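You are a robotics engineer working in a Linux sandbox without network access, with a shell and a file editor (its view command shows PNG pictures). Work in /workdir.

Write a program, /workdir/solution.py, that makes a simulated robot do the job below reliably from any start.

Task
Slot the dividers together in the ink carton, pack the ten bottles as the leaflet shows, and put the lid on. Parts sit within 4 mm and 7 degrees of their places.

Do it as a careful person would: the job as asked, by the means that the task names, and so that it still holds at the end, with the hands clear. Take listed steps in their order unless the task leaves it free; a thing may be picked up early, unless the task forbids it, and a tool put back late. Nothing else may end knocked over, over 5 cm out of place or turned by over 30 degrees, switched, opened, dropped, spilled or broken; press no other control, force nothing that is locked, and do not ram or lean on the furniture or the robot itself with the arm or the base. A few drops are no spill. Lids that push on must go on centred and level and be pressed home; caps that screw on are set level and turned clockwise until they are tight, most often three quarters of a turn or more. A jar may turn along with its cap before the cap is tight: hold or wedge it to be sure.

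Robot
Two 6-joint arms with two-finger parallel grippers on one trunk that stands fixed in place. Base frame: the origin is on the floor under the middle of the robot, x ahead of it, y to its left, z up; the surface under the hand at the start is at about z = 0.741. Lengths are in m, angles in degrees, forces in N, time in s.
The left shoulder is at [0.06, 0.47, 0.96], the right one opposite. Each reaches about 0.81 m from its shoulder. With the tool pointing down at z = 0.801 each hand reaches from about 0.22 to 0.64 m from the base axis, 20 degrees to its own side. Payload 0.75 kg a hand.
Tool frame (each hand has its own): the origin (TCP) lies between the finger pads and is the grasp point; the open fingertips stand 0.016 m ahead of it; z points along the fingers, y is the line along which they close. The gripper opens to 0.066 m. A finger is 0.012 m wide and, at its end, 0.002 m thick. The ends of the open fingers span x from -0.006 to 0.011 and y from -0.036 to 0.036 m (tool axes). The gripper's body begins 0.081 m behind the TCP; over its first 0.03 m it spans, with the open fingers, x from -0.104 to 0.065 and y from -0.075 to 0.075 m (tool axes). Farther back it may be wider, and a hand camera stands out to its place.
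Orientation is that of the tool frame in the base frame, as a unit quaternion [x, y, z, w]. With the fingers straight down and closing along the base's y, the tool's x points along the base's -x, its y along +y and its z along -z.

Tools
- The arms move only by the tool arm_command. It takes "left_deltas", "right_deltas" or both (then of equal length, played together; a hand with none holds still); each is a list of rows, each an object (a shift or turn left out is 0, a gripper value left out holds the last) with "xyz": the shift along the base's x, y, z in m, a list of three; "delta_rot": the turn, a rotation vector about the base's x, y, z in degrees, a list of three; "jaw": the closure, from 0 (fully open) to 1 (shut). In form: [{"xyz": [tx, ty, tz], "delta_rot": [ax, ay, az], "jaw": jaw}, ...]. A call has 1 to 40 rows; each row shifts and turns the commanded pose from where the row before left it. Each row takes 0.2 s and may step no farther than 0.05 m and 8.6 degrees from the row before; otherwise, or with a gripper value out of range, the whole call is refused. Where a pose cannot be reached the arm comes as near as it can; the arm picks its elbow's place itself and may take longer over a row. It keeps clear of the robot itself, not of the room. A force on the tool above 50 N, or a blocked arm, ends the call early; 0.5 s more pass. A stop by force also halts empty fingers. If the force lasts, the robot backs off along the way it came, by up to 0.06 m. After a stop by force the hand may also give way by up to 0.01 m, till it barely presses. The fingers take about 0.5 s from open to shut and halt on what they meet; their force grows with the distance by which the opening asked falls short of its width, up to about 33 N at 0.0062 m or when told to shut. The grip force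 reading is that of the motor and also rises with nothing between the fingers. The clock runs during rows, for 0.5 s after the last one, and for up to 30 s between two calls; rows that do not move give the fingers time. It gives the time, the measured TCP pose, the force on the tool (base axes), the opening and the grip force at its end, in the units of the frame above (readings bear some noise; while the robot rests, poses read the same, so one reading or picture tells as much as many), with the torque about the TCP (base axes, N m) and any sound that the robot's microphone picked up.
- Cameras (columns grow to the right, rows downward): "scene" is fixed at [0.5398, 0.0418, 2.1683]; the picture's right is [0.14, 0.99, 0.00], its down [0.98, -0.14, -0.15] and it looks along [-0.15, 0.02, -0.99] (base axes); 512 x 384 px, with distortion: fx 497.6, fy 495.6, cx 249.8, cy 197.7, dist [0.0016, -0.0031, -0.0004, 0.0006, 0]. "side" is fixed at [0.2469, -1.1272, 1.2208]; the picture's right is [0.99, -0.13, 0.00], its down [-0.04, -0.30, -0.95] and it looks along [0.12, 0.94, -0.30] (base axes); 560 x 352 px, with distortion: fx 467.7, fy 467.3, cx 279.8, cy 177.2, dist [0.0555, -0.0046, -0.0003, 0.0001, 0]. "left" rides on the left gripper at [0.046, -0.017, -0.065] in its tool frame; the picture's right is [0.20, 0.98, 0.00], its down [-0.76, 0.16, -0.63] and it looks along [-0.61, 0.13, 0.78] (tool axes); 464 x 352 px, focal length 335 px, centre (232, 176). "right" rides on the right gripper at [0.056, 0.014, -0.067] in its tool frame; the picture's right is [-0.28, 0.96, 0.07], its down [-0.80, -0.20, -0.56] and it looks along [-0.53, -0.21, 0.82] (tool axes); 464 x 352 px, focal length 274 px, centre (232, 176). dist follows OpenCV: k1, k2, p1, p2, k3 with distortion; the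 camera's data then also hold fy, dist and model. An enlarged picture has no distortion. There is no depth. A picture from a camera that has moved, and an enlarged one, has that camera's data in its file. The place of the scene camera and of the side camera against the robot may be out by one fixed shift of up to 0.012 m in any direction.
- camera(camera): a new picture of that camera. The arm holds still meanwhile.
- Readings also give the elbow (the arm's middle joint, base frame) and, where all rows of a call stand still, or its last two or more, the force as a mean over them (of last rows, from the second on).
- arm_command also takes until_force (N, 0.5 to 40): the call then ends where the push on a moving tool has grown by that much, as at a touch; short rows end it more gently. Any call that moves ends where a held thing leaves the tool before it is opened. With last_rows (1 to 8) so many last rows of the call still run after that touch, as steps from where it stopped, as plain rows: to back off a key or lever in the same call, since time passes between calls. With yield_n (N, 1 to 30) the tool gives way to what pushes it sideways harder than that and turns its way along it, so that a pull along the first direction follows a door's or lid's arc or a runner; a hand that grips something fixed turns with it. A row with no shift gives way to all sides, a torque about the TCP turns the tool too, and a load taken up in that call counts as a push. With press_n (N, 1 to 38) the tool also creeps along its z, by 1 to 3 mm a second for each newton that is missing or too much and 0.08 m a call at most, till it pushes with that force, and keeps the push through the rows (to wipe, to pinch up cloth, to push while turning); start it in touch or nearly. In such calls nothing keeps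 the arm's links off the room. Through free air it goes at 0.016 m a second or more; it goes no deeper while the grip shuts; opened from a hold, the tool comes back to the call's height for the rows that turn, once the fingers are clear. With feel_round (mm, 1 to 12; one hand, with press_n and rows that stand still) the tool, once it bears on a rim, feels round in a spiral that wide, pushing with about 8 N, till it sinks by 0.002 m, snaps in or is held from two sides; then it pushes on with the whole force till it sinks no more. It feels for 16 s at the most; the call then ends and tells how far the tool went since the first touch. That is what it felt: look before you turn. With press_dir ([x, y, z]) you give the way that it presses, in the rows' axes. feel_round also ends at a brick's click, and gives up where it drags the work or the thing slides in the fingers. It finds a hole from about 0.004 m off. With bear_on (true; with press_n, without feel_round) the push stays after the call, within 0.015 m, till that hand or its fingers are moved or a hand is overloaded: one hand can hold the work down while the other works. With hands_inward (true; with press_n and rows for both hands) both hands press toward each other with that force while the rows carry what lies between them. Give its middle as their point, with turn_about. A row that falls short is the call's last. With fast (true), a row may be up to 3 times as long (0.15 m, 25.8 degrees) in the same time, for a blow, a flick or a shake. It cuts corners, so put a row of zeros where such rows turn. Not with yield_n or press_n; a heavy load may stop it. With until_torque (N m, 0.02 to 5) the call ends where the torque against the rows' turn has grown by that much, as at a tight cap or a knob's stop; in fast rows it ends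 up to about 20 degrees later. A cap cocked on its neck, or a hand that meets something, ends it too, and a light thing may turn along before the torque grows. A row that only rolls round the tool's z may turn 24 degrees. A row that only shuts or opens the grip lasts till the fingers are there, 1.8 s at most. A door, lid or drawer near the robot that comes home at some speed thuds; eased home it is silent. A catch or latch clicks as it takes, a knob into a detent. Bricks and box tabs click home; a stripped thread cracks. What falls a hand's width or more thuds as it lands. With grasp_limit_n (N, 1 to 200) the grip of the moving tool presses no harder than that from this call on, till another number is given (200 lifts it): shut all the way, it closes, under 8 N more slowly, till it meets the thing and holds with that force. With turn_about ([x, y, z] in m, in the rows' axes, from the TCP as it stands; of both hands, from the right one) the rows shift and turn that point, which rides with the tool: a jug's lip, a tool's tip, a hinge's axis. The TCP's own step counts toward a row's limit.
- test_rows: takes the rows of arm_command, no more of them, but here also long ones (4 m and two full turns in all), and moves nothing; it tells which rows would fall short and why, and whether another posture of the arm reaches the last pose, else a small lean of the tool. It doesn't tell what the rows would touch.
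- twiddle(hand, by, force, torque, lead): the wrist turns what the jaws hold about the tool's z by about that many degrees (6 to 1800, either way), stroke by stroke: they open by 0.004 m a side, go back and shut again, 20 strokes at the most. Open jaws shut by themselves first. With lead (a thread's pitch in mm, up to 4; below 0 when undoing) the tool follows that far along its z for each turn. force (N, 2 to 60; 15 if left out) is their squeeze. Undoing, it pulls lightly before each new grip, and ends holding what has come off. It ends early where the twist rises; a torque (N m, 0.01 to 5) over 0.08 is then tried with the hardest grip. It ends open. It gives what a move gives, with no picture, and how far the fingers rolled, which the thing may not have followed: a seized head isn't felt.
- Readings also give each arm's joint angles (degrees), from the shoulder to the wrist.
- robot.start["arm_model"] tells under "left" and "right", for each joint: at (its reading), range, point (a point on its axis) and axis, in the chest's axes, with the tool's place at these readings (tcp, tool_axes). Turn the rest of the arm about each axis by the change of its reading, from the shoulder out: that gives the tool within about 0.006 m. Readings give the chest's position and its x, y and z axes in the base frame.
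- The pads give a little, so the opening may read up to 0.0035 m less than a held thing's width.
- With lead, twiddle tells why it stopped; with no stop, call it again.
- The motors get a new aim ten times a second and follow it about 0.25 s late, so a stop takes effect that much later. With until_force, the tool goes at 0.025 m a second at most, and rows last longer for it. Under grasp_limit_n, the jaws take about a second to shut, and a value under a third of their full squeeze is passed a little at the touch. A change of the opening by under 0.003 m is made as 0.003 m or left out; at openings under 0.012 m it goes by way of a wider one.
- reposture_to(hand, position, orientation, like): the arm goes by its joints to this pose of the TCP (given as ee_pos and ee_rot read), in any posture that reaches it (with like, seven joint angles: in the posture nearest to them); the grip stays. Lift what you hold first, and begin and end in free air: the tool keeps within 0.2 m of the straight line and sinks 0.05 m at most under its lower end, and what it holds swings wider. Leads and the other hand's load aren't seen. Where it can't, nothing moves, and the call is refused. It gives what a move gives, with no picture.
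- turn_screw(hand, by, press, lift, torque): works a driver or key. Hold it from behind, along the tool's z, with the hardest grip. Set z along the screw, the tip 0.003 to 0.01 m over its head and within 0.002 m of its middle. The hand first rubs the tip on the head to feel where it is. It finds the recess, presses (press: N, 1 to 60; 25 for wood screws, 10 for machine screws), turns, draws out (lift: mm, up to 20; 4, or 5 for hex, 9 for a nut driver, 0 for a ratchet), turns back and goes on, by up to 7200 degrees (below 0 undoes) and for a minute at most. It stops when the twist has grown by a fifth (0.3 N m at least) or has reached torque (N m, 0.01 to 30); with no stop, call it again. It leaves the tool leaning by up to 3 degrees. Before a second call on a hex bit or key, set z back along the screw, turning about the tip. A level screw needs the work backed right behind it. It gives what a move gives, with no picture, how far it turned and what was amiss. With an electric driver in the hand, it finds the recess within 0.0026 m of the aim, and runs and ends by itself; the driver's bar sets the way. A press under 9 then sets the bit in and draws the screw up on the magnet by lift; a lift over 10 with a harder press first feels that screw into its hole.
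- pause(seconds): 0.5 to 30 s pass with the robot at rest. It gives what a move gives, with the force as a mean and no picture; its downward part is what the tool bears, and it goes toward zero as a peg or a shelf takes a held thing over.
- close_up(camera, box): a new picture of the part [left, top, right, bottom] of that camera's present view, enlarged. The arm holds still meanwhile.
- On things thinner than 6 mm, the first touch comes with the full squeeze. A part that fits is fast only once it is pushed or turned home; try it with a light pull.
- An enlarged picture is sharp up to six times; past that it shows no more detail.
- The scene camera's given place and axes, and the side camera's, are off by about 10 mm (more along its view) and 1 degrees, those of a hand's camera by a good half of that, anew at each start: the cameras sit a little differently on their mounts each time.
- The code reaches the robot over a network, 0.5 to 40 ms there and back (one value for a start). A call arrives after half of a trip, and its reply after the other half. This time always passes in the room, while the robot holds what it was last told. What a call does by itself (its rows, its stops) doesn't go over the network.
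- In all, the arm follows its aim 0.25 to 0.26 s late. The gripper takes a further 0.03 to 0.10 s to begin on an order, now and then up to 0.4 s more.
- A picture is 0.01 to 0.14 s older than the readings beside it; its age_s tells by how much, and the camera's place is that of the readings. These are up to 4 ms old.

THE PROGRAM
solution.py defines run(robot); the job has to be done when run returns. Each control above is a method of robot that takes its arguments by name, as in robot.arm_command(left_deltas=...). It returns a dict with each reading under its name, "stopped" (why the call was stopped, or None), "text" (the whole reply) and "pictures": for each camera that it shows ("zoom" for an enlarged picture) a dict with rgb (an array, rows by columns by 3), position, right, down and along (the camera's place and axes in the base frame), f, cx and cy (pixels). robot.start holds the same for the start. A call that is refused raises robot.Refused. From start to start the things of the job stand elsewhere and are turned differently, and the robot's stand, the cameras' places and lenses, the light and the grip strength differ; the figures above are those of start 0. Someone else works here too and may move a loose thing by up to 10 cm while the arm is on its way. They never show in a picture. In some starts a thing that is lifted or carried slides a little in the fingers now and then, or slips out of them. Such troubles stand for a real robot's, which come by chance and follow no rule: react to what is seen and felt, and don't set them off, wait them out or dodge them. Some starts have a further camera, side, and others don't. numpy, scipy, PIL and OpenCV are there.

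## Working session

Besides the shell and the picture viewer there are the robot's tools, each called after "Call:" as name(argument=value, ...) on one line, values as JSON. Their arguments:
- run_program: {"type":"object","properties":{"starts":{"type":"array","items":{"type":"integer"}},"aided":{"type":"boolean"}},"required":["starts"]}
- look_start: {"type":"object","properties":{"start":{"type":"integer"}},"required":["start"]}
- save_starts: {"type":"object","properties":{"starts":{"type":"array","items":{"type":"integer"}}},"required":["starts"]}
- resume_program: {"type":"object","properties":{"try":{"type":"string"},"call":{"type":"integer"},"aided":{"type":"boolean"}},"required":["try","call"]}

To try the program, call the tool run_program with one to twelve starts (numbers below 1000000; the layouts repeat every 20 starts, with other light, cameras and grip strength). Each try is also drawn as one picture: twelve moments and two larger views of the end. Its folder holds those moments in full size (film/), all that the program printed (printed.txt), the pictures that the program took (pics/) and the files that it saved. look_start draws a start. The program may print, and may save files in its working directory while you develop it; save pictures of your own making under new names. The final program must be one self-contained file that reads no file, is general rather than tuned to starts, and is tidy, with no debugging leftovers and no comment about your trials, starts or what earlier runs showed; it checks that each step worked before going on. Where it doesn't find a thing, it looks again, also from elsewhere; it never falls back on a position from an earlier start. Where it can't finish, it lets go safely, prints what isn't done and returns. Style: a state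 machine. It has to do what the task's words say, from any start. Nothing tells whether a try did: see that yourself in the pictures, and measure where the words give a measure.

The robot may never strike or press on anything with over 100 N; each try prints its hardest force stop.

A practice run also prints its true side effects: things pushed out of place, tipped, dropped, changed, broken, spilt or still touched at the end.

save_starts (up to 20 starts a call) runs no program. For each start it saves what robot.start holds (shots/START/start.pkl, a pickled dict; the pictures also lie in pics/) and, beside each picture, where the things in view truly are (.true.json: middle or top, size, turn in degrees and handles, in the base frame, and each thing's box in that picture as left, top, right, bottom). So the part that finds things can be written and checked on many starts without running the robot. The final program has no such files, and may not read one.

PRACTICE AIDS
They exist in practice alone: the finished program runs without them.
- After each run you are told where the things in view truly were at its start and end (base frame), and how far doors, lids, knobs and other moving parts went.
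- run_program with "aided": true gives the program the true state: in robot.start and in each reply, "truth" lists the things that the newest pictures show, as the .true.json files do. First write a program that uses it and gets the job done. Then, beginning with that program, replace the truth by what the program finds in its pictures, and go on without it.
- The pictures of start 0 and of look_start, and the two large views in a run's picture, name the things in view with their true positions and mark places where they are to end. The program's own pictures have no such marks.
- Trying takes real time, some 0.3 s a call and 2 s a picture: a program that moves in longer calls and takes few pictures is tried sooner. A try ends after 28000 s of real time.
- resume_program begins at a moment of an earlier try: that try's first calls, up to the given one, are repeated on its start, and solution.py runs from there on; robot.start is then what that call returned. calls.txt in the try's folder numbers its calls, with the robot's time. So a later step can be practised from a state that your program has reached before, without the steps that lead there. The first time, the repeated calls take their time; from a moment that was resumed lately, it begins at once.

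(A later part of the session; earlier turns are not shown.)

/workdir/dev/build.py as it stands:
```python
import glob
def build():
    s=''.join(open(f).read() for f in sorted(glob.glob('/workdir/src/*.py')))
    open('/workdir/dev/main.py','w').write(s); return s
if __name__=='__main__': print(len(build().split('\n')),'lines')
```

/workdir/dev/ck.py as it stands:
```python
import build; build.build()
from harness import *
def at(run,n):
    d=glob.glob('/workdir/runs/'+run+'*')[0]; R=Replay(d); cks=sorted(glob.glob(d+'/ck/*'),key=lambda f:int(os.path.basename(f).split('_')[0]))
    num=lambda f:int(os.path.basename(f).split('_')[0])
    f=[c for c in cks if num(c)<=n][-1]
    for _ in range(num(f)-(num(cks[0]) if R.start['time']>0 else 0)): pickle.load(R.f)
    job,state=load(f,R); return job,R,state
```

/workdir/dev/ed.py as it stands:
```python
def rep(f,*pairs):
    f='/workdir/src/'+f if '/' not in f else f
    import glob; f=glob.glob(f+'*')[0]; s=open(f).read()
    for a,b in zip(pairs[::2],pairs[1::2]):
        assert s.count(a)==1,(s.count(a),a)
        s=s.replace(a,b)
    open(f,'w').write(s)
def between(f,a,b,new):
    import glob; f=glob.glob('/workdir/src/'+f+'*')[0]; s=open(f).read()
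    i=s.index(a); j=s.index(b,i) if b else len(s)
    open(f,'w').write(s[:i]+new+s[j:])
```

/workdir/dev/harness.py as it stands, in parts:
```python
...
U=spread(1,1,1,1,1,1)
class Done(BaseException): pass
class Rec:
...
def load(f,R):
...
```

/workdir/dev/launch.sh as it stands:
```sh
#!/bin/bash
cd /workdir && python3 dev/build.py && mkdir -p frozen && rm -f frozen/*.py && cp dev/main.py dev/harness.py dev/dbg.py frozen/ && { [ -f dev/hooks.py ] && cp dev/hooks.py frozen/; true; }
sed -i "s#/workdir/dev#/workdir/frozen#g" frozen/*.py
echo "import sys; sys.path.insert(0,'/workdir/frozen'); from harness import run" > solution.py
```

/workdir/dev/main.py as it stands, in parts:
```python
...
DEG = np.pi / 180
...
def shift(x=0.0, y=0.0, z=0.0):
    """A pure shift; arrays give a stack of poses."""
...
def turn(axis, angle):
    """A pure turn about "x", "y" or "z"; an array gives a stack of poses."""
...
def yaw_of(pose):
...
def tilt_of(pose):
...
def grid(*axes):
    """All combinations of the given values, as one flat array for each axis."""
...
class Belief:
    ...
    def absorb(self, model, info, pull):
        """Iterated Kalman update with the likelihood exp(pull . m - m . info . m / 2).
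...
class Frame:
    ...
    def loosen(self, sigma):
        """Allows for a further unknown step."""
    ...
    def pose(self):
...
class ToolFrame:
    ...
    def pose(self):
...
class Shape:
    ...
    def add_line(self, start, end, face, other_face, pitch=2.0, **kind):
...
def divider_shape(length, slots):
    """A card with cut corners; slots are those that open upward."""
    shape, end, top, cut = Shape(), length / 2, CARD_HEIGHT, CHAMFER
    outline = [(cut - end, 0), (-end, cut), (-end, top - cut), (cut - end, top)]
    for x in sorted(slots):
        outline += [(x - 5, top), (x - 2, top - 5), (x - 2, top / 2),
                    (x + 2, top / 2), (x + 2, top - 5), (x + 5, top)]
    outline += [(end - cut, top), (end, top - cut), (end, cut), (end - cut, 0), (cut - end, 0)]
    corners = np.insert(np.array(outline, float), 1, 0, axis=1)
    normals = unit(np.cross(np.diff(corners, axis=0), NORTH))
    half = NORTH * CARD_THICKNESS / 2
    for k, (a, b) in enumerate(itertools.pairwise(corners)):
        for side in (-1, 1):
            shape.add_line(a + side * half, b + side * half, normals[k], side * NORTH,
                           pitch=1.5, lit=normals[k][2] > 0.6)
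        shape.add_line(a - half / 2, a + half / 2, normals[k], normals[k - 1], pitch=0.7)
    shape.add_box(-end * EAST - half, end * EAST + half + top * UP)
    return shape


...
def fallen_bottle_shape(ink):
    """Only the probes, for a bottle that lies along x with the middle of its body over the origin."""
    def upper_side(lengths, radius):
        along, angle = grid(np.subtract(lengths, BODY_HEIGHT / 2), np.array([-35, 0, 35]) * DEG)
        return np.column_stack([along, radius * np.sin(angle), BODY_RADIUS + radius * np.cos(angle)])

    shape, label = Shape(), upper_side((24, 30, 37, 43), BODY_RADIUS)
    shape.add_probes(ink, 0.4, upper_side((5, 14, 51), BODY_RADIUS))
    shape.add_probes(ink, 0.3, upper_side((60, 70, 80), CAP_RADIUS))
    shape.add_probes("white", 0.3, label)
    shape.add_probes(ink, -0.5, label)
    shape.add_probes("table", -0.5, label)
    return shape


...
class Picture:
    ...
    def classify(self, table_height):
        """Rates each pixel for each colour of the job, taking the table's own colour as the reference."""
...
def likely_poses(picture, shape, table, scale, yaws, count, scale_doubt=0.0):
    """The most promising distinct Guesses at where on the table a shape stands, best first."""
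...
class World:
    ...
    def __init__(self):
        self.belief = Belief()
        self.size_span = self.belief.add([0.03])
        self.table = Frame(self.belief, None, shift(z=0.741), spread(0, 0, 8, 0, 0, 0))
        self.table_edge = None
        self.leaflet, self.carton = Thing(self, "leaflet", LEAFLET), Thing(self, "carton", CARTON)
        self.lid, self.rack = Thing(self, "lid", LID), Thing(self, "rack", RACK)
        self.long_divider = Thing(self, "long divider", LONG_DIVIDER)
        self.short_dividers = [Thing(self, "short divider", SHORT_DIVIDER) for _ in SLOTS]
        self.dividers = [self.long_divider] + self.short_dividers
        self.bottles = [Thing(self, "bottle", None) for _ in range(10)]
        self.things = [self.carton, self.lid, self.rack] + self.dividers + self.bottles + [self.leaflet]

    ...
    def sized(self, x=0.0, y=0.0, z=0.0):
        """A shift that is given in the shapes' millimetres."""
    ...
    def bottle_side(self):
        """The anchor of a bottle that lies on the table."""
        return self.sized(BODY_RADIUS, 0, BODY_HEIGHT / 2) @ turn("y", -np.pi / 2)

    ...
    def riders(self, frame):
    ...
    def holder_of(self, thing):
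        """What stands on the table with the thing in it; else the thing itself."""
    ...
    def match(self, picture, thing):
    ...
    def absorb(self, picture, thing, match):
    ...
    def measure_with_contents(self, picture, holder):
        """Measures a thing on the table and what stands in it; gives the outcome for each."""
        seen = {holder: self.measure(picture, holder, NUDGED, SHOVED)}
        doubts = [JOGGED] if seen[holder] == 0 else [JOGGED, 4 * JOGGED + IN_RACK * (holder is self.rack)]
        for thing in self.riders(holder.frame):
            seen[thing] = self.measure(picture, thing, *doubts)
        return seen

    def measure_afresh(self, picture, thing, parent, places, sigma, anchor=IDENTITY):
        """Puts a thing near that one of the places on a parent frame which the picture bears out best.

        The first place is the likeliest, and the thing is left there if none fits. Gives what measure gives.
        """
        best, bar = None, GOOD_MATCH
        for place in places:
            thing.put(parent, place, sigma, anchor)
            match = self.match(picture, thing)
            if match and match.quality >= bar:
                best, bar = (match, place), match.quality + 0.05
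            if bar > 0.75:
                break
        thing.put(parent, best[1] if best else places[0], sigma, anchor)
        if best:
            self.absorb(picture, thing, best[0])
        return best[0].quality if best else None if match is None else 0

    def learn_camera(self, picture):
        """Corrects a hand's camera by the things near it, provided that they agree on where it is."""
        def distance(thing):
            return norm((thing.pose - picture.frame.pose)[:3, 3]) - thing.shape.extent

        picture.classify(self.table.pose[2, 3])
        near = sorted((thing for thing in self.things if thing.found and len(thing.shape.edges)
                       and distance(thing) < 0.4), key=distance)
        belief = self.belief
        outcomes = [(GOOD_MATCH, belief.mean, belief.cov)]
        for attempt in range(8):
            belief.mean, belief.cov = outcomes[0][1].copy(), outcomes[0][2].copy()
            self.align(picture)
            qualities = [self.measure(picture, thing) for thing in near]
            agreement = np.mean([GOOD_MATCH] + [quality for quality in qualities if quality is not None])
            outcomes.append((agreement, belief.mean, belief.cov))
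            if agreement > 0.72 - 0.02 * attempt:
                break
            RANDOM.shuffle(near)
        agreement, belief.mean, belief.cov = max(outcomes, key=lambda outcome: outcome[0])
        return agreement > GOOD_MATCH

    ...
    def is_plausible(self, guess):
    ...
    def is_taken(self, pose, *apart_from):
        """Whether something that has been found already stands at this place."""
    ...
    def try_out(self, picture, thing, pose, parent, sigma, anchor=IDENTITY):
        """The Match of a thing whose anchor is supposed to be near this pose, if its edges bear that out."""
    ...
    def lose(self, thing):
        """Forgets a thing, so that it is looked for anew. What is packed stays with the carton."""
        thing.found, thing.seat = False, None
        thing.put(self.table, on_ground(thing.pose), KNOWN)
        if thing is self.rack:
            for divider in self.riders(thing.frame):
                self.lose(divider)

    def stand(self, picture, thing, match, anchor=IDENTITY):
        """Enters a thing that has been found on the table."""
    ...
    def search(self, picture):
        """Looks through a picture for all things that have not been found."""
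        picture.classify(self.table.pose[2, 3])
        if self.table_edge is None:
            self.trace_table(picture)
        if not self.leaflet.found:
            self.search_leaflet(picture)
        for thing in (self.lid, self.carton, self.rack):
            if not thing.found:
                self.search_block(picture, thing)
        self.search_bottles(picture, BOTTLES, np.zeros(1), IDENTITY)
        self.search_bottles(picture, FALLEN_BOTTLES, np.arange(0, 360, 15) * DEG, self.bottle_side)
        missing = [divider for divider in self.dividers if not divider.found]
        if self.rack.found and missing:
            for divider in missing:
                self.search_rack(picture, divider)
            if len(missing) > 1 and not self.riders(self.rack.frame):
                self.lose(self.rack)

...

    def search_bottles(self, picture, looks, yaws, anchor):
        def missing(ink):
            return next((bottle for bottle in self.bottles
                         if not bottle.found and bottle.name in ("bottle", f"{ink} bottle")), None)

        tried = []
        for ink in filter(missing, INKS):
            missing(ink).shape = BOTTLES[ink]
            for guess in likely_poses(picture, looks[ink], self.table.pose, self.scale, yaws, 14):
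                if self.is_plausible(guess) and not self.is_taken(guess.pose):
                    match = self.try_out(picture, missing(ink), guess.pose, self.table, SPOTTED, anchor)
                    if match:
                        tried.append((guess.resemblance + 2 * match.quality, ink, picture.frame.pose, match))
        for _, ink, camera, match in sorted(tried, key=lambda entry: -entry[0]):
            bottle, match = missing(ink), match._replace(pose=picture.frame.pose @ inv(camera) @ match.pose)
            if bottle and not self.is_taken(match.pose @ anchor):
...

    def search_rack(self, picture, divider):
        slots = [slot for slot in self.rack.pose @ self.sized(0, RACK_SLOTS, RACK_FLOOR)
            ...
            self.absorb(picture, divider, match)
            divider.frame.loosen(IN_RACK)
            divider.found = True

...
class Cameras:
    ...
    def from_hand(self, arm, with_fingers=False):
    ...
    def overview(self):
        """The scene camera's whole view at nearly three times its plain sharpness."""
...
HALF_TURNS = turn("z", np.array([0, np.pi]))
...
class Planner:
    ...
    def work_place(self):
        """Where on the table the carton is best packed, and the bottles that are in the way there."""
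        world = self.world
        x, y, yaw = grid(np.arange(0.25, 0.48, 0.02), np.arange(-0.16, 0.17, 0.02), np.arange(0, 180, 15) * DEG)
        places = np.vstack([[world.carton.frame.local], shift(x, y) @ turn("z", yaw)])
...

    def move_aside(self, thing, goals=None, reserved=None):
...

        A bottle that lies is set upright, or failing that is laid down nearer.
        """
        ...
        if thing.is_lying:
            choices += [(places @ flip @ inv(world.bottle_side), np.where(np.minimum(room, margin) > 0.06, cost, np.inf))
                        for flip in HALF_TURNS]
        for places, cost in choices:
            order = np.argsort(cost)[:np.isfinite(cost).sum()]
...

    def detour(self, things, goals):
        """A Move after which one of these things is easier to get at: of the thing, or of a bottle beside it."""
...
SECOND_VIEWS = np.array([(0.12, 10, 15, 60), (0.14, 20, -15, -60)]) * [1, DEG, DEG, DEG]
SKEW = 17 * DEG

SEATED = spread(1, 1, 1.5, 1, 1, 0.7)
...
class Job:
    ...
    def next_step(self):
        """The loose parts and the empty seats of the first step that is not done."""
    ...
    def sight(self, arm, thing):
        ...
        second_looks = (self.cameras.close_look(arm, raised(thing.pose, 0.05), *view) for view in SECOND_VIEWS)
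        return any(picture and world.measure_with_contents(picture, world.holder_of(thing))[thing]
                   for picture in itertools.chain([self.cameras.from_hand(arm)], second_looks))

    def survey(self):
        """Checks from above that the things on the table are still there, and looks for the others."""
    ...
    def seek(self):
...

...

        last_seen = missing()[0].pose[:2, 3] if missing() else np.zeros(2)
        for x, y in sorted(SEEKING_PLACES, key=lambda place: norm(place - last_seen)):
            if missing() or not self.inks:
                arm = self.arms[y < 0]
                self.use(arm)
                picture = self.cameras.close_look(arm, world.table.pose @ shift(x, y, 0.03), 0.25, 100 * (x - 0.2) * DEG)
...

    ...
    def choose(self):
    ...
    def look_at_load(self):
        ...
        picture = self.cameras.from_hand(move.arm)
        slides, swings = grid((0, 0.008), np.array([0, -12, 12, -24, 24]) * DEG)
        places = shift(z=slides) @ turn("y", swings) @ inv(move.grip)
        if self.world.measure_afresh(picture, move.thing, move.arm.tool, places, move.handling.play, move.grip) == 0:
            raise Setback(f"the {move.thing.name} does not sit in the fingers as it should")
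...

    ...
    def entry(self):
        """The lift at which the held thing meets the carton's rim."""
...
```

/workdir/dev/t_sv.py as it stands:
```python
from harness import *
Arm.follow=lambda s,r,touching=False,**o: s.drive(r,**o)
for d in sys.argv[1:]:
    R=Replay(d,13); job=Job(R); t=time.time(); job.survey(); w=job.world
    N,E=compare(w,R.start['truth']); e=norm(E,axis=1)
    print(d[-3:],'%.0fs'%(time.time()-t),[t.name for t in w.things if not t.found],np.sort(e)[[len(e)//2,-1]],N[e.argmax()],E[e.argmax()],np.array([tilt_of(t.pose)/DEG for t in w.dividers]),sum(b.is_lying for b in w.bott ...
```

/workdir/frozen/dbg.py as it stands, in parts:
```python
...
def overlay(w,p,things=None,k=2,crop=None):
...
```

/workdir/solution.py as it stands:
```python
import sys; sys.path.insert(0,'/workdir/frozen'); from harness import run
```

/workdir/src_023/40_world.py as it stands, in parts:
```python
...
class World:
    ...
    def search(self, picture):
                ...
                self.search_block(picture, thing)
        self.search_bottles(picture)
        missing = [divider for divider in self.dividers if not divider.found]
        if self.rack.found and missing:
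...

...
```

```bash
cd /workdir/dev && grep -E "short|learnt" /tmp/cal/023_start200/log.txt | cut -c1-110 | head -40; tail -3 /tmp/cal/023_start200/log.txt | cut -c1-200; grep -E "short" ../runs/023_start200/log.txt | cut -c1-110 | sed -n 1,12p
```

```text
    see 14 short divider q0.88 n130 [-0.5 0.3 0 0 0 0] sd [0.6 0.4 2 0.4 0.6 0.2] 
    see 14 short divider q0.75 n139 [3.6 -0.3 0.3 -0.3 0 0] sd [0.7 0.4 2 0.4 0.6 0.2] 
    see 14 short divider q0.92 n165 [0.1 -0.1 0 -0.3 -0.1 -0.1] sd [0.4 0.4 1.9 0.3 0.5 0.2] 
  learnt 14 True
  learnt 16 True
  learnt 18 True
  learnt 20 True
    see 22 short divider q0.92 n154 [0 -0.1 0.1 -0.1 0 0] sd [0.3 0.2 0.5 0.2 0.3 0.1] 
    see 22 short divider q0.97 n197 [0.2 -0.2 0 -0.2 0 0] sd [0.2 0.2 0.4 0.2 0.2 0.1] 
    see 22 short divider q0.55 n196 [-0.5 -0.1 -0.1 -0.1 0 0.1] sd [0.3 0.3 0.4 0.3 0.3 0.2] 
    see 22 short divider q0.80 n197 [0.2 -0.4 0 -0.3 0 -0.1] sd [0.2 0.3 0.5 0.3 0.2 0.2] 
  learnt 22 True
    see 22 short divider q0.80 n197 [0.2 -0.4 0 -0.3 0 -0.1] sd [0.2 0.3 0.5 0.3 0.2 0.2] 
  learnt 22 True
      mv 23 l [346.6 262.6 894.9] off [0 0 0 0 0 0] lead [0 -0.5 0 0 0 0] 000000 gap 66 F [-4.9 4.5 2.4]
    see 14 short divider q0.89 n130 [-0.1 0.1 -0.1 0.1 -0.1 0] sd [0.3 0.3 1.9 0.3 0.4 0.1] 
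    see 14 short divider q0.92 n165 [0.1 -0.1 0 -0.1 0 0] sd [0.3 0.4 1.8 0.3 0.4 0.1] 
    see 14 short divider q0.75 n147 [0.3 -0.3 0.5 -0.2 0.1 0] sd [0.4 0.3 1.8 0.3 0.4 0.2] 
    see 22 short divider q0.92 n154 [0 -0.1 0.1 -0.1 0 0] sd [0.2 0.2 0.5 0.2 0.2 0.1] 
    see 22 short divider q0.97 n197 [0 -0.1 0.1 -0.1 0 0] sd [0.1 0.2 0.4 0.2 0.2 0.1] 
    see 22 short divider q0.63 n190 [-0.2 0.1 -0.1 0.1 -0.1 0] sd [0.2 0.2 0.4 0.2 0.2 0.1] 
    see 22 short divider q0.79 n197 [0.3 -0.2 0.1 -0.2 0 0] sd [0.1 0.2 0.3 0.2 0.2 0.1] 
    see 66 short divider q0.94 n129 [-0.3 -0.1 0 -0.2 0 0.1] sd [0.4 0.3 0.4 0.3 0.2 0.2] 
    see 66 short divider q0.95 n85 [-0.2 -0.1 0 -0.2 0 0] sd [0.4 0.4 0.4 0.4 0.2 0.2] 
PRINT 131 Not done, not in place: long divider, short divider, short divider, short divider, short divider, bl
```

```bash
cd /workdir/dev && export OMP_NUM_THREADS=1 && python3 - <<'E'
from ed import *
rep('40','''            divider.frame.loosen(IN_RACK)
''','''            self.slide_along(picture, divider)
''','''[JOGGED, 4 * JOGGED + IN_RACK * (holder is self.rack)]''','''[JOGGED, 4 * JOGGED]''','''match.quality + 0.05
            if bar > 0.75:''','''match.quality + 0.03
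            if bar > 0.95:''','''    def learn_camera(self''','''    def slide_along(self, picture, divider):
        """Finds how far along its slot a divider stands; its long edges would fit anywhere."""
        places = divider.local @ shift(np.array([0, -7, 7, -14, 14, -21, 21]) * MM)
        return self.measure_afresh(picture, divider, self.rack.frame, places, np.minimum(IN_RACK, 5 * JOGGED))

    def learn_camera(self''')
E
cat > t_slide.py <<'E'
from ck import *
for d in sorted(glob.glob('/workdir/runs/023*')):
  for f in sorted(glob.glob(d+'/ck/*_inspect.pkl')+glob.glob(d+'/ck/*_choose.pkl')):
    n=int(os.path.basename(f).split('_')[0])
    if n>240: continue
    job,R,st=at(os.path.basename(d),n); w=job.world
    if not w.riders(w.rack.frame) or not job.carton_placed: continue
    g=[x for x in glob.glob(d+'/ck/*_grasp.pkl') if 0<int(os.path.basename(x).split('_')[0])-n<4]
    if not g: continue
    k=int(os.path.basename(g[0]).split('_')[0]); reps=[pickle.load(R.f) for _ in range(k-n)]
    job,R,st=at(os.path.basename(d),k); w=job.world; t=job.move.thing
    if t not in w.dividers: continue
    R.close_up=lambda **kw: reps[-1][2]; p=job.cameras.from_hand(job.move.arm); L=t.local; mean,cov=w.belief.mean.copy(),w.belief.cov.copy(); out=''
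    for dx in (0,-12,12):
        w.belief.mean,w.belief.cov=mean.copy(),cov.copy(); t.put(w.rack.frame,L@shift(dx*MM),KNOWN); q0=w.match(p,t).quality; q=w.slide_along(p,t); out+=' | %.2f>%.2f %.0f'%(q0,q,(inv(L)@t.local)[0,3]*1000)
    print(d[-3:],k,t.name[0],out)
E
python3 t_slide.py
```

```text
Traceback (most recent call last):
  File "/workdir/dev/t_slide.py", line 6, in <module>
    job,R,st=at(os.path.basename(d),n); w=job.world
             ~~^^^^^^^^^^^^^^^^^^^^^^^
  File "/workdir/dev/ck.py", line 8, in at
    job,state=load(f,R); return job,R,state
              ~~~~^^^^^
  File "/workdir/dev/harness.py", line 41, in load
    R.last=R.start; R.t=R.start['time']; R.start=pickle.load(open(R.origin+'/replies.pkl','rb')); job=Un(h).load(); fresh=Job(R)
                                                                                                      ~~~~~~~~~~^^
TypeError: Handling.__new__() missing 1 required positional argument: 'play'
```

```bash
cd /workdir/dev && export OMP_NUM_THREADS=1 && sed -i 's/^class Done(BaseException): pass/&\nHandling.__new__.__defaults__=(BETWEEN_PADS,)/' harness.py && python3 t_slide.py
```

```text
204 95 l  | 0.67>0.81 4 | 0.50>0.81 4 | 0.49>0.80 4
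205 123 s  | 0.95>0.95 -0 | 0.67>0.95 0 | 0.75>0.95 -0
205 152 s  | 0.89>0.89 -0 | 0.58>0.89 -0 | 0.68>0.89 -0
205 177 s  | 0.88>0.88 -0 | 0.63>0.88 0 | 0.57>0.88 0
205 201 s  | 0.88>0.89 -0 | 0.57>0.89 -0 | 0.65>0.89 -0
206 109 s  | 0.91>0.91 0 | 0.48>0.91 -0 | 0.54>0.91 0
206 140 s  | 0.94>0.94 -0 | 0.78>0.94 -0 | 0.74>0.93 0
206 167 s  | 0.89>0.89 -0 | 0.68>0.90 -0 | 0.55>0.89 0
206 208 s  | 0.94>0.94 -0 | 0.89>0.92 -4 | 0.79>0.94 -0
207 128 s  | 0.94>0.94 -0 | 0.65>0.95 -0 | 0.51>0.94 0
207 191 s  | 0.92>0.92 -0 | 0.76>0.92 0 | 0.53>0.92 0
207 223 s  | 0.94>0.94 -0 | 0.79>0.92 -0 | 0.55>0.94 -0
210 153 s  | 0.90>0.90 -0 | 0.72>0.90 -0 | 0.62>0.90 0
210 181 s  | 0.93>0.93 -0 | 0.88>0.93 -0 | 0.75>0.93 -0
210 210 s  | 0.91>0.92 0 | 0.87>0.92 0 | 0.68>0.92 0
210 234 s  | 0.96>0.96 -0 | 0.93>0.93 -12 | 0.77>0.96 -0
211 122 l  | 0.72>0.72 0 | 0.42>0.71 -0 | 0.46>0.71 0
212 144 s  | 0.95>0.95 -0 | 0.55>0.95 -0 | 0.76>0.95 0
212 180 s  | 0.95>0.96 0 | 0.75>0.96 0 | 0.93>0.94 10
212 212 s  | 0.95>0.97 -0 | 0.76>0.97 -0 | 0.94>0.95 13
212 236 s  | 0.95>0.96 -0 | 0.75>0.96 -0 | 0.92>0.93 14
213 98 l  | 0.83>0.83 0 | 0.48>0.83 -0 | 0.52>0.84 0
213 135 s  | 0.96>0.96 0 | 0.56>0.96 -0 | 0.66>0.96 -0
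213 164 s  | 0.92>0.92 -0 | 0.57>0.92 -0 | 0.64>0.92 0
213 195 s  | 0.92>0.92 0 | 0.58>0.86 -3 | 0.73>0.93 -0
213 219 s  | 0.95>0.95 -0 | 0.57>0.95 -0 | 0.67>0.95 -0
214 148 s  | 0.90>0.92 0 | 0.88>0.92 0 | 0.69>0.85 3
214 172 s  | 0.85>0.88 -0 | 0.84>0.88 -10 | 0.60>0.88 -0
```

```bash
cd /workdir/dev && export OMP_NUM_THREADS=1 && python3 - <<'E'
from ed import *
rep('20','''        shape.add_line(a - half / 2, a + half / 2, normals[k], normals[k - 1], pitch=0.7)
''','''        tells_length = abs(a[0]) == end - cut and a[2] == top
        shape.add_line(a - half / 2, a + half / 2, normals[k], normals[k - 1], pitch=0.16 if tells_length else 0.7)
''')
rep('40','match.quality + 0.03','match.quality + 0.02')
rep('70','''        return any(picture and world.measure_with_contents(picture, world.holder_of(thing))[thing]
                   for picture in itertools.chain([self.cameras.from_hand(arm)], second_looks))
''','''        for picture in filter(None, itertools.chain([self.cameras.from_hand(arm)], second_looks)):
            if world.measure_with_contents(picture, holder)[thing]:
                return holder is not world.rack or world.slide_along(picture, thing)
        return False
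''','''        world = self.world
        second_looks''','''        world, holder = self.world, self.world.holder_of(thing)
        second_looks''','''        slides, swings = grid((0, 0.008), np.array([0, -12, 12, -24, 24]) * DEG)
        places = shift(z=slides) @ turn("y", swings) @ inv(move.grip)
''','''        places = SLIPS @ inv(move.grip)
''','''SKEW = 17 * DEG
''','''SLIPS = np.vstack([shift([0, -0.008, 0.008, 0], 0, [0, 0, 0, 0.008]), turn("y", np.array([-12, 12, -24, 24]) * DEG)])
SKEW = 17 * DEG
''')
E
python3 t_slide.py | awk '{print $1,$2,$3,$5,$6,$9,$12}' | paste - - - 
```

```text
204 95 l 0.66>0.81 4 4 4	205 123 s 0.95>0.95 0 -0 -0	205 152 s 0.89>0.89 0 0 0
205 177 s 0.86>0.86 0 0 0	205 201 s 0.88>0.88 0 0 0	206 109 s 0.91>0.91 -0 -0 0
206 140 s 0.93>0.93 0 0 -0	206 167 s 0.89>0.89 0 -0 0	206 208 s 0.94>0.94 0 -0 0
207 128 s 0.94>0.94 0 -0 0	207 191 s 0.92>0.92 0 -0 0	207 223 s 0.91>0.92 0 0 0
210 153 s 0.90>0.90 0 -0 0	210 181 s 0.91>0.92 0 0 0	210 210 s 0.88>0.90 0 0 0
210 234 s 0.94>0.95 0 0 0	211 122 l 0.72>0.72 -0 -0 0	212 144 s 0.94>0.94 -0 -0 -0
212 180 s 0.92>0.94 -0 -0 -0	212 212 s 0.94>0.92 -1 -1 12	212 236 s 0.93>0.94 -0 -0 -0
213 98 l 0.84>0.84 -0 -0 0	213 135 s 0.95>0.95 -0 -0 -0	213 164 s 0.93>0.93 -0 -0 0
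213 195 s 0.91>0.91 -0 -0 -0	213 219 s 0.93>0.94 -0 -0 -0	214 148 s 0.88>0.90 0 0 0
214 172 s 0.85>0.88 -0 0 0		
```

```bash
cd /workdir/dev && export OMP_NUM_THREADS=1 && cat > t_f1.py <<'E'
from ck import *
for run,n in (('023_start205',882),('023_start205',1456),('023_start205',2106),('020_start102',363),('023_start206',523)):
    job,R,state=at(run,n); w=job.world; t=time.time()
    if state=='survey': job.survey()
    print(run,n,state,'%.0fs'%(time.time()-t),'missing',[t.name for t in w.things if not t.found],[(b.name,(b.pose@w.sized(z=42))[:3,3]*1000) for b in w.bottles if b.is_lying],[u['centre'] for u in R.truth if 'bottle' in u['name'] and u['tilt']>20])
    for b in [b for b in w.bottles if b.is_lying]+[None]:
        t=time.time()
        try:
            if b: m=job.planner.detour([b],w.carton.pose@job.next_step()[1])
            else: job.choose(); m=job.move
        except Setback as e: print(e); continue
        print('   %.0fs'%(time.time()-t),m and (m.arm.side,m.thing.name,m.thing.is_lying,round(m.cost,1),m.thing.pose[:2,3]*1000,m.place[:3,3]*1000,m.seat is not None,'tilt %.0f'%(180-tilt_of(m.grip)/DEG)))
E
python3 t_f1.py
```

```text
023_start205 882 survey 1s missing ['blue bottle'] [('blue bottle', array([ 526.6, -244.0,  749.9]))] [[0.516, -0.253, 0.75]]
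   3s ('right', 'blue bottle', np.True_, np.float64(10.4), array([ 528.2, -285.9]), array([520.0,  50.0,   0.0]), False, 'tilt 70')
   1s ('left', 'blue bottle', np.False_, np.float64(10.4), array([648.3,  10.4]), array([545.0, 325.0,   0.0]), False, 'tilt 50')
023_start205 1456 survey 1s missing ['black bottle'] [('black bottle', array([ 295.5, -365.1,  749.8]))] [[0.513, -0.259, 0.75]]
   3s ('right', 'black bottle', np.True_, np.float64(13.3), array([ 253.8, -370.1]), array([518.3, -63.5,  18.6]), False, 'tilt 80')
   2s ('right', 'blue bottle', np.False_, np.float64(20.7), array([ 519.9, -199.5]), array([345.0, 225.0,   0.0]), False, 'tilt 60')
023_start205 2106 survey 1s missing ['red bottle'] [('red bottle', array([292.6, 149.0, 750.0]))] [[0.529, -0.259, 0.75]]
   3s ('left', 'red bottle', np.True_, np.float64(11.5), array([251.7, 158.2]), array([381.5, 276.7,  18.6]), False, 'tilt 105')
   2s ('right', 'blue bottle', np.False_, np.float64(23.5), array([ 520.6, -204.0]), array([345.0, 225.0,   0.0]), False, 'tilt 60')
020_start102 363 survey 1s missing ['black bottle'] [('black bottle', array([775.5, 329.2, 761.1]))] [[0.291, 0.196, 0.761]]
   3s None
the bottles on the table are not those of the leaflet
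023_start206 523 choose 0s missing [] [] []
   0s ('left', 'lid', np.False_, np.float64(6.4), array([724.3, 343.8]), array([ 0.0,  0.0, 44.5]), True, 'tilt 28')
```

```bash
cd /workdir/dev && export OMP_NUM_THREADS=1 && cat > t_f2.py <<'E'
from ck import *
ims=[]
for run,n in (('023_start205',882),('023_start205',1456),('023_start205',2106),('020_start102',363)):
    job,R,state=at(run,n); w=job.world; job.survey(); p=job.overview
    us=[u for u in R.truth if 'bottle' in u['name'] and u['tilt']>20]; print(run,n,[(u['centre'],u['yaw']) for u in us],[t.name for t in w.things if not t.found])
    b=next((b for b in w.bottles if not b.found),None)
    if not b: continue
    ink=b.name.split()[0]
    for g in likely_poses(p,FALLEN_BOTTLES[ink],w.table.pose,w.scale,np.arange(0,360,15)*DEG,14)[:3]:
        w.try_out(p,b,g.pose,w.table,SPOTTED,w.bottle_side); m=w.match(p,b)
        print('  %.2f'%g.resemblance,g.pose[:2,3]*1000,'%.0f'%(yaw_of(g.pose)/DEG),w.is_taken(g.pose),m and (round(m.quality,2),m.count))
E
python3 t_f2.py
```

```text
023_start205 882 [([0.516, -0.253, 0.75], 7.0)] ['blue bottle']
  0.82 [ 526.9 -256.6] 102 False (np.float64(0.55), 208)
  0.44 [650.9 -47.2] -19 True (np.float64(0.32), 73)
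  0.43 [478.9 203.7] 5 True (np.float64(0.38), 36)
023_start205 1456 [([0.513, -0.259, 0.75], 7.0)] ['black bottle']
  0.84 [902.0 219.2] -123 True None
  0.74 [882.6 312.5] 44 True None
  0.69 [213.1 562.4] 39 False (np.float64(0.22), 169)
023_start205 2106 [([0.529, -0.259, 0.75], 6.0)] ['red bottle']
  0.55 [922.7 168.9] -155 True None
  0.43 [ 460.8 -331.7] -63 True (np.float64(0.32), 66)
  0.36 [ 369.2 -204.4] -67 True (np.float64(0.34), 53)
020_start102 363 [([0.291, 0.196, 0.761], 134.0)] ['black bottle']
  0.87 [795.9 230.6] -54 True None
  0.83 [795.1 129.7] -13 True None
  0.83 [850.7  33.8] 158 False None
```

```bash
cd /workdir/dev && export OMP_NUM_THREADS=1 && cat > t_f2.py <<'E'
from ck import *
ims=[]
for run,n in (('023_start205',882),('023_start205',1456),('023_start205',2106),('020_start102',363)):
    job,R,state=at(run,n); w=job.world; job.use(None); p=job.cameras.overview(); p.classify(w.table.pose[2,3])
    print(run,n,[t.name for t in w.things if not t.found],[(t.name[:4],round(float(m.quality),2)) for t in w.riders(w.table) if t is not w.leaflet and (t.frame.loosen(NUDGED) or (m:=w.match(p,t)))])
    us=[u for u in R.truth if 'bottle' in u['name'] and u['tilt']>20]
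    b=next((b for b in w.bottles if not b.found),None)
    ink='black' if '102' in run else 'blue'; b.shape=BOTTLES[ink]
    for looks,yaws,an in ((BOTTLES,np.zeros(1),IDENTITY),(FALLEN_BOTTLES,np.arange(0,360,15)*DEG,w.bottle_side)):
      for k,g in enumerate(likely_poses(p,looks[ink],w.table.pose,w.scale,yaws,40)):
        if norm(g.pose[:2,3]-us[0]['centre'][:2])>.06: continue
        w.try_out(p,b,g.pose,w.table,SPOTTED*[1,1,1,1,1,2],an); m=w.match(p,b)
        print('  ',len(yaws),k,'%.2f'%g.resemblance,g.pose[:2,3]*1000,'%.0f'%(yaw_of(g.pose)/DEG),w.is_taken(g.pose),m and (round(float(m.quality),2),m.count))
        if len(yaws)>1: w.absorb(p,b,m); im=overlay(w,p,[b],k=4,crop=60); ims.append(cv2.copyMakeBorder(im,0,max(0,460-im.shape[0]),0,0,0)[:460]); break
cv2.imwrite('/workdir/v/f.png',np.hstack(ims))
E
python3 t_f2.py
```

```text
023_start205 882 ['blue bottle'] [('cart', 0.84), ('lid', 0.94), ('rack', 0.9), ('blac', 0.87), ('blac', 0.88), ('red ', 0.9), ('red ', 0.93), ('blue', 0.92), ('red ', 0.91), ('blue', 0.93), ('red ', 0.95)]
   1 3 0.59 [ 514.6 -211.9] 0 False (0.36, 204)
   1 4 0.54 [ 516.3 -268.1] 0 False (0.36, 203)
   24 0 0.88 [ 526.8 -259.1] 93 False (0.55, 208)
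023_start205 1456 ['blue bottle'] [('cart', 0.83), ('lid', 0.94), ('rack', 0.9), ('blac', 0.88), ('blac', 0.88), ('red ', 0.9), ('red ', 0.93), ('red ', 0.91), ('blac', 0.13), ('red ', 0.94)]
   1 2 1.00 [ 519.8 -199.9] 0 False (0.92, 204)
   1 3 0.61 [ 511.1 -213.3] 0 False (0.34, 204)
   1 4 0.58 [ 512.4 -272.1] 0 False (0.35, 206)
   1 5 0.56 [ 512.3 -272.1] 0 False (0.35, 206)
   24 0 1.00 [ 524.0 -263.2] 92 False (0.6, 208)
023_start205 2106 ['blue bottle'] [('cart', 0.83), ('lid', 0.94), ('rack', 0.9), ('blac', 0.87), ('blac', 0.89), ('red ', 0.9), ('red ', 0.93), ('red ', 0.32), ('red ', 0.93), ('red ', 0.95)]
   1 2 0.90 [ 523.1 -205.2] 0 False (0.92, 204)
   1 3 0.52 [ 522.6 -274.1] 0 False (0.36, 204)
   1 4 0.52 [ 523.8 -274.9] 0 False (0.36, 204)
   24 0 1.00 [ 540.2 -262.8] 89 False (0.61, 209)
020_start102 363 ['black bottle'] [('cart', 0.8), ('lid', 0.95), ('rack', 0.9), ('blue', 0.9), ('blue', 0.91), ('blue', 0.96), ('blue', 0.97)]
   1 0 0.84 [293.8 213.2] 0 False (0.44, 203)
   1 4 0.75 [266.2 180.8] 0 False (0.48, 172)
   24 16 0.65 [280.2 202.6] 44 False (0.64, 169)
```

View /workdir/v/f.png

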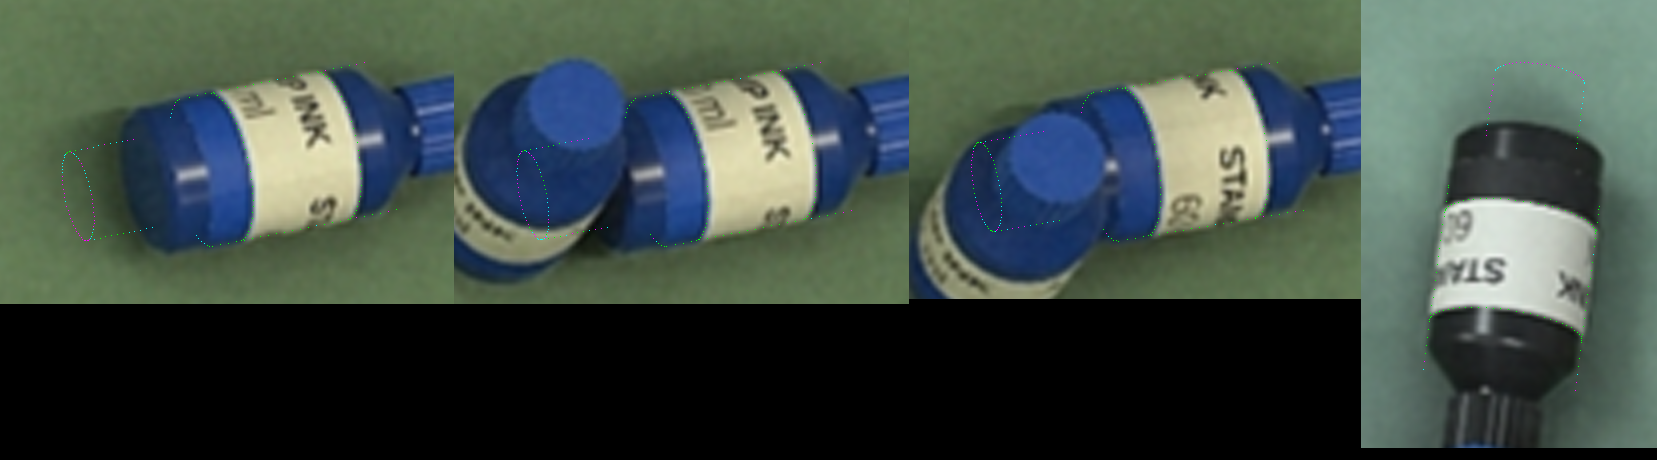

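```bash
cd /workdir/dev && export OMP_NUM_THREADS=1 && python3 - <<'E'
from ed import *
rep('20','with the middle of its body over the origin','with the middle of its label over the origin','np.subtract(lengths, BODY_HEIGHT / 2)','lengths - np.mean(LABEL_HEIGHTS)')
rep('40','self.sized(BODY_RADIUS, 0, BODY_HEIGHT / 2)','self.sized(BODY_RADIUS, 0, np.mean(LABEL_HEIGHTS))','''        self.search_bottles(picture, BOTTLES, np.zeros(1), IDENTITY)
        self.search_bottles(picture, FALLEN_BOTTLES, np.arange(0, 360, 15) * DEG, self.bottle_side)
''','''        self.search_bottles(picture)
''','''        thing.found, thing.seat = False, None
        thing.put(''','''        thing.found, thing.seat, self.last_loss = False, None, thing.pose[:2, 3]
        thing.put(''','''        self.table_edge = None
''','''        self.table_edge = self.last_loss = None
''')
between('40','    def search_bottles','    def search_rack','''    def bottle_guesses(self, picture, ink):
        """Guesses at where a bottle stands or lies, each with the bottle's anchor."""
        standing = likely_poses(picture, BOTTLES[ink], self.table.pose, self.scale, np.zeros(1), 14)
        lying = likely_poses(picture, FALLEN_BOTTLES[ink], self.table.pose, self.scale, np.arange(0, 360, 15) * DEG, 40)
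        return ([(guess, IDENTITY) for guess in standing]
                + [(guess._replace(pose=pose), self.bottle_side) for guess in lying for pose in guess.pose @ HALF_TURNS])

    def search_bottles(self, picture):
        def missing(ink):
            return next((bottle for bottle in self.bottles
                         if not bottle.found and bottle.name in ("bottle", f"{ink} bottle")), None)

        tried = []
        for ink in filter(missing, INKS):
            missing(ink).shape = BOTTLES[ink]
            for guess, anchor in self.bottle_guesses(picture, ink):
                if self.is_plausible(guess) and not self.is_taken(guess.pose):
                    match = self.try_out(picture, missing(ink), guess.pose, self.table, SPOTTED * [1, 1, 1, 1, 1, 3], anchor)
                    if match:
                        tried.append((guess.resemblance + 2 * match.quality, ink, anchor, picture.frame.pose, match))
        for _, ink, anchor, camera, match in sorted(tried, key=lambda entry: -entry[0]):
            bottle, match = missing(ink), match._replace(pose=picture.frame.pose @ inv(camera) @ match.pose)
            if bottle and not self.is_taken(match.pose @ anchor):
                bottle.name, bottle.shape = f"{ink} bottle", BOTTLES[ink]
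                self.stand(picture, bottle, match, anchor)

''')
rep('70','''        last_seen = missing()[0].pose[:2, 3] if missing() else np.zeros(2)
        for x, y in sorted(SEEKING_PLACES, key=lambda place: norm(place - last_seen)):
            if missing() or not self.inks:
                arm = self.arms[y < 0]
''','''        for x, y in SEEKING_PLACES if world.last_loss is None else [world.last_loss] + SEEKING_PLACES:
            if missing() or not self.inks:
                arm = self.arms[int(y < 0)]
''')
E
sed -i "s/for b in w.bottles if b.is_lying/for b in w.bottles if b.is_lying and b.found/g; s/,('023_start206',523)//" t_f1.py; python3 t_f1.py | sed 's/np.float64//g; s/array//g'; ls -d ../runs/023_* | xargs -P2 -n6 python3 t_sv.py | cut -d' ' -f1-6,14-30
```

```text
023_start205 882 survey 1s missing [] [('blue bottle', ([ 529.6, -257.8,  749.9]))] [[0.516, -0.253, 0.75]]
   3s ('right', 'blue bottle', np.True_, (10.0), ([ 524.5, -216.2]), ([545.0,  75.0,   0.0]), False, 'tilt 50')
   4s ('right', 'blue bottle', np.True_, (10.0), ([ 524.5, -216.2]), ([545.0,  75.0,   0.0]), False, 'tilt 50')
023_start205 1456 survey 3s missing ['black bottle'] [] [[0.513, -0.259, 0.75]]
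   2s ('right', 'blue bottle', np.False_, (21.1), ([ 519.9, -199.5]), ([345.0, 225.0,   0.0]), False, 'tilt 60')
023_start205 2106 survey 1s missing ['red bottle'] [('blue bottle', ([ 541.9, -263.6,  750.0]))] [[0.529, -0.259, 0.75]]
   3s ('right', 'blue bottle', np.True_, (7.0), ([ 537.6, -221.9]), ([545.0,  75.0,   0.0]), False, 'tilt 50')
   3s ('right', 'blue bottle', np.True_, (11.4), ([ 537.6, -221.9]), ([545.0,  75.0,   0.0]), False, 'tilt 50')
020_start102 363 survey 1s missing [] [('black bottle', ([279.7, 203.8, 761.1]))] [[0.291, 0.196, 0.761]]
   4s ('left', 'black bottle', np.True_, (7.3), ([309.9, 234.0]), ([336.1, 250.0,  18.9]), False, 'tilt 95')
   4s ('left', 'black bottle', np.True_, (7.3), ([309.9, 234.0]), ([336.1, 250.0,  18.9]), False, 'tilt 95')
209 9s [] [0.9 1.6] short 0.2 0.1 0.2 0.1] 0 L 213.2 0.213
210 9s [] [0.9 1.3] short 0.1 0.1 0.1 0.1] 0 L 214.1 0.215
211 7s [] [0.8 1.7] blue 0.1 0.0 0.1 0.0] 0 L 209.2 0.209
212 9s [] [2.2 3.5] blue 0.1 0.1] 0 L 214.2 0.213
213 10s [] [1.3 2.5] red 0.0 0.0 0.0 0.3] 0 L 221.8 0.223
214 8s [] [4.7 7.6] red 0.1 0.1 0.5] 0 L 215.0 0.212
200 8s ['short divider'] [3.5 6.1] [0.1 0.2 0.1 0.2 5.0] 0 L 217.7 0.221
204 9s [] [4.6 6.3] red 0.1 0.1 0.3 0.1] 0 L 214.4 0.212
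205 9s [] [3.0 4.3] short 0.6 0.5 0.2] 0 L 217.6 0.22
206 10s [] [2.9 3.2] blue 0.1 0.0] 0 L 209.0 0.208
207 10s [] [2.0 3.8] black 0.2 0.1 0.2 0.1] 0 L 218.1 0.218
208 9s [] [1.5 2.6] short 0.1 0.1 0.1 0.2] 0 L 219.9 0.222
```

```bash
cd /workdir/dev && python3 - <<'E'
from ed import *
rep('60','''            choices += [(places @ flip @ inv(world.bottle_side), np.where(np.minimum(room, margin) > 0.06, cost, np.inf))
                        for flip in HALF_TURNS]
''','''            choices.append((places @ turn("z", 105 * DEG) @ inv(world.bottle_side),
                            np.where(np.minimum(room, margin) > 0.06, cost + 4 * np.abs(yaw - 75 * DEG), np.inf)))
''','or failing that is laid down nearer.','or failing that is laid down with its cap toward the robot.')
E
./launch.sh
```

```text
2132 lines
```

Call:
run_program(starts=[204,206], aided=true)

```text
start 204: the program ran to its end; ended at 846 s after 664 calls; force stops 0; side effects: none; picture: runs/024_start204/film.png
truly, at the start (base frame, m): ink carton middle [0.466, 0.138, 0.761], turned 83.0 degrees; long divider middle [0.372, 0.425, 0.765], turned -98.0 degrees; short divider middle [0.237, 0.447, 0.765], turned -99.0 degrees; short divider middle [0.271, 0.441, 0.765], turned 81.0 degrees; short divider middle [0.304, 0.436, 0.765], turned 81.0 degrees; short divider middle [0.338, 0.431, 0.765], turned 81.0 degrees; ink bottle middle [0.285, 0.203, 0.771], turned 129.0 degrees; ink bottle middle [0.589, -0.183, 0.771], turned 160.0 degrees; ink bottle middle [0.425, -0.05, 0.771], turned 33.0 degrees; ink bottle middle [0.491, -0.237, 0.771], turned -37.0 degrees; ink bottle middle [0.505, -0.186, 0.771], turned 60.0 degrees; ink bottle middle [0.327, 0.089, 0.771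], turned -109.0 degrees; ink bottle middle [0.404, -0.371, 0.771], turned 117.0 degrees; ink bottle middle [0.378, -0.204, 0.771], turned 103.0 degrees; ink bottle middle [0.319, -0.038, 0.771], turned -171.0 degrees; ink bottle middle [0.527, -0.047, 0.771], turned 86.0 degrees
truly, at the end (base frame, m): ink carton middle [0.366, 0.012, 0.761], turned -151.0 degrees; long divider middle [0.365, 0.012, 0.762], turned 29.0 degrees; short divider middle [0.384, 0.021, 0.762], turned 119.0 degrees; short divider middle [0.42, 0.042, 0.762], turned 119.0 degrees; ink bottle middle [0.448, 0.034, 0.775], turned 147.0 degrees; ink bottle middle [0.413, 0.015, 0.775], turned -152.0 degrees; ink bottle middle [0.355, 0.031, 0.775], turned 53.0 degrees; ink bottle middle [0.317, 0.009, 0.775], turned 2.0 degrees; ink bottle middle [0.338, -0.026, 0.775], turned 97.0 degrees; ink bottle middle [0.428, 0.07, 0.775], turned -81.0 degrees; ink bottle middle [0.391, 0.051, 0.775], turned 131.0 degrees; ink bottle middle [0.375, -0.005, 0.775], turned 142.0 degrees; ink bottle middle [0.282, -0.01, 0.775], turned -172.0 degrees; ink bottle middle [0.303, -0.047, 0.775], turned 114.0 degrees; carton lid middle [0.365, 0.012, 0.812], turned 29.0 degrees; divider stand middle [0.328, 0.432, 0.741], turned -98.0 degrees
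662 The carton is packed and its lid is on.
packed 16 cpu 59

start 206: the program ran to its end; ended at 796 s after 603 calls; force stops 0; side effects: none; picture: runs/024_start206/film.png
truly, at the start (base frame, m): ink carton middle [0.437, 0.095, 0.766], turned 130.0 degrees; long divider middle [0.47, 0.339, 0.771], turned 100.0 degrees; short divider middle [0.338, 0.315, 0.771], turned 100.0 degrees; short divider middle [0.371, 0.321, 0.771], turned 100.0 degrees; short divider middle [0.404, 0.327, 0.771], turned 100.0 degrees; short divider middle [0.437, 0.333, 0.771], turned 100.0 degrees; ink bottle middle [0.39, -0.395, 0.776], turned 27.0 degrees; ink bottle middle [0.568, 0.079, 0.776], turned 12.0 degrees; ink bottle middle [0.598, -0.14, 0.776], turned 155.0 degrees; ink bottle middle [0.302, -0.357, 0.776], turned -35.0 degrees; ink bottle middle [0.643, -0.043, 0.776], turned -110.0 degrees; ink bottle middle [0.365, -0.141, 0.776], turned 174.0 degrees; ink bottle middle [0.416, -0.279, 0.776], turned 171.0 degrees; ink bottle middle [0.573, -0.344, 0.776], turned -89.0 degrees; ink bottle middle [0.537, -0.136, 0.776], turned -166.0 degrees; ink bottle middle [0.526, -0.057, 0.776], turned -144.0 degrees
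truly, at the end (base frame, m): ink carton middle [0.346, 0.054, 0.766], turned 93.0 degrees; long divider middle [0.346, 0.054, 0.767], turned 93.0 degrees; short divider middle [0.347, 0.034, 0.767], turned -177.0 degrees; short divider middle [0.343, 0.115, 0.767], turned -176.0 degrees; short divider middle [0.345, 0.074, 0.767], turned -179.0 degrees; short divider middle [0.349, -0.007, 0.767], turned -176.0 degrees; ink bottle middle [0.366, 0.097, 0.78], turned -40.0 degrees; ink bottle middle [0.362, 0.137, 0.78], turned 5.0 degrees; ink bottle middle [0.325, 0.052, 0.78], turned 173.0 degrees; ink bottle middle [0.327, 0.011, 0.78], turned -13.0 degrees; ink bottle middle [0.33, -0.029, 0.78], turned -7.0 degrees; ink bottle middle [0.323, 0.134, 0.78], turned 87.0 degrees; ink bottle middle [0.324, 0.094, 0.78], turned 154.0 degrees; ink bottle middle [0.368, 0.055, 0.78], turned -56.0 degrees; ink bottle middle [0.368, 0.015, 0.78], turned -152.0 degrees; ink bottle middle [0.371, -0.028, 0.78], turned -131.0 degrees
601 The carton is packed and its lid is on.
packed 16 cpu 53
```

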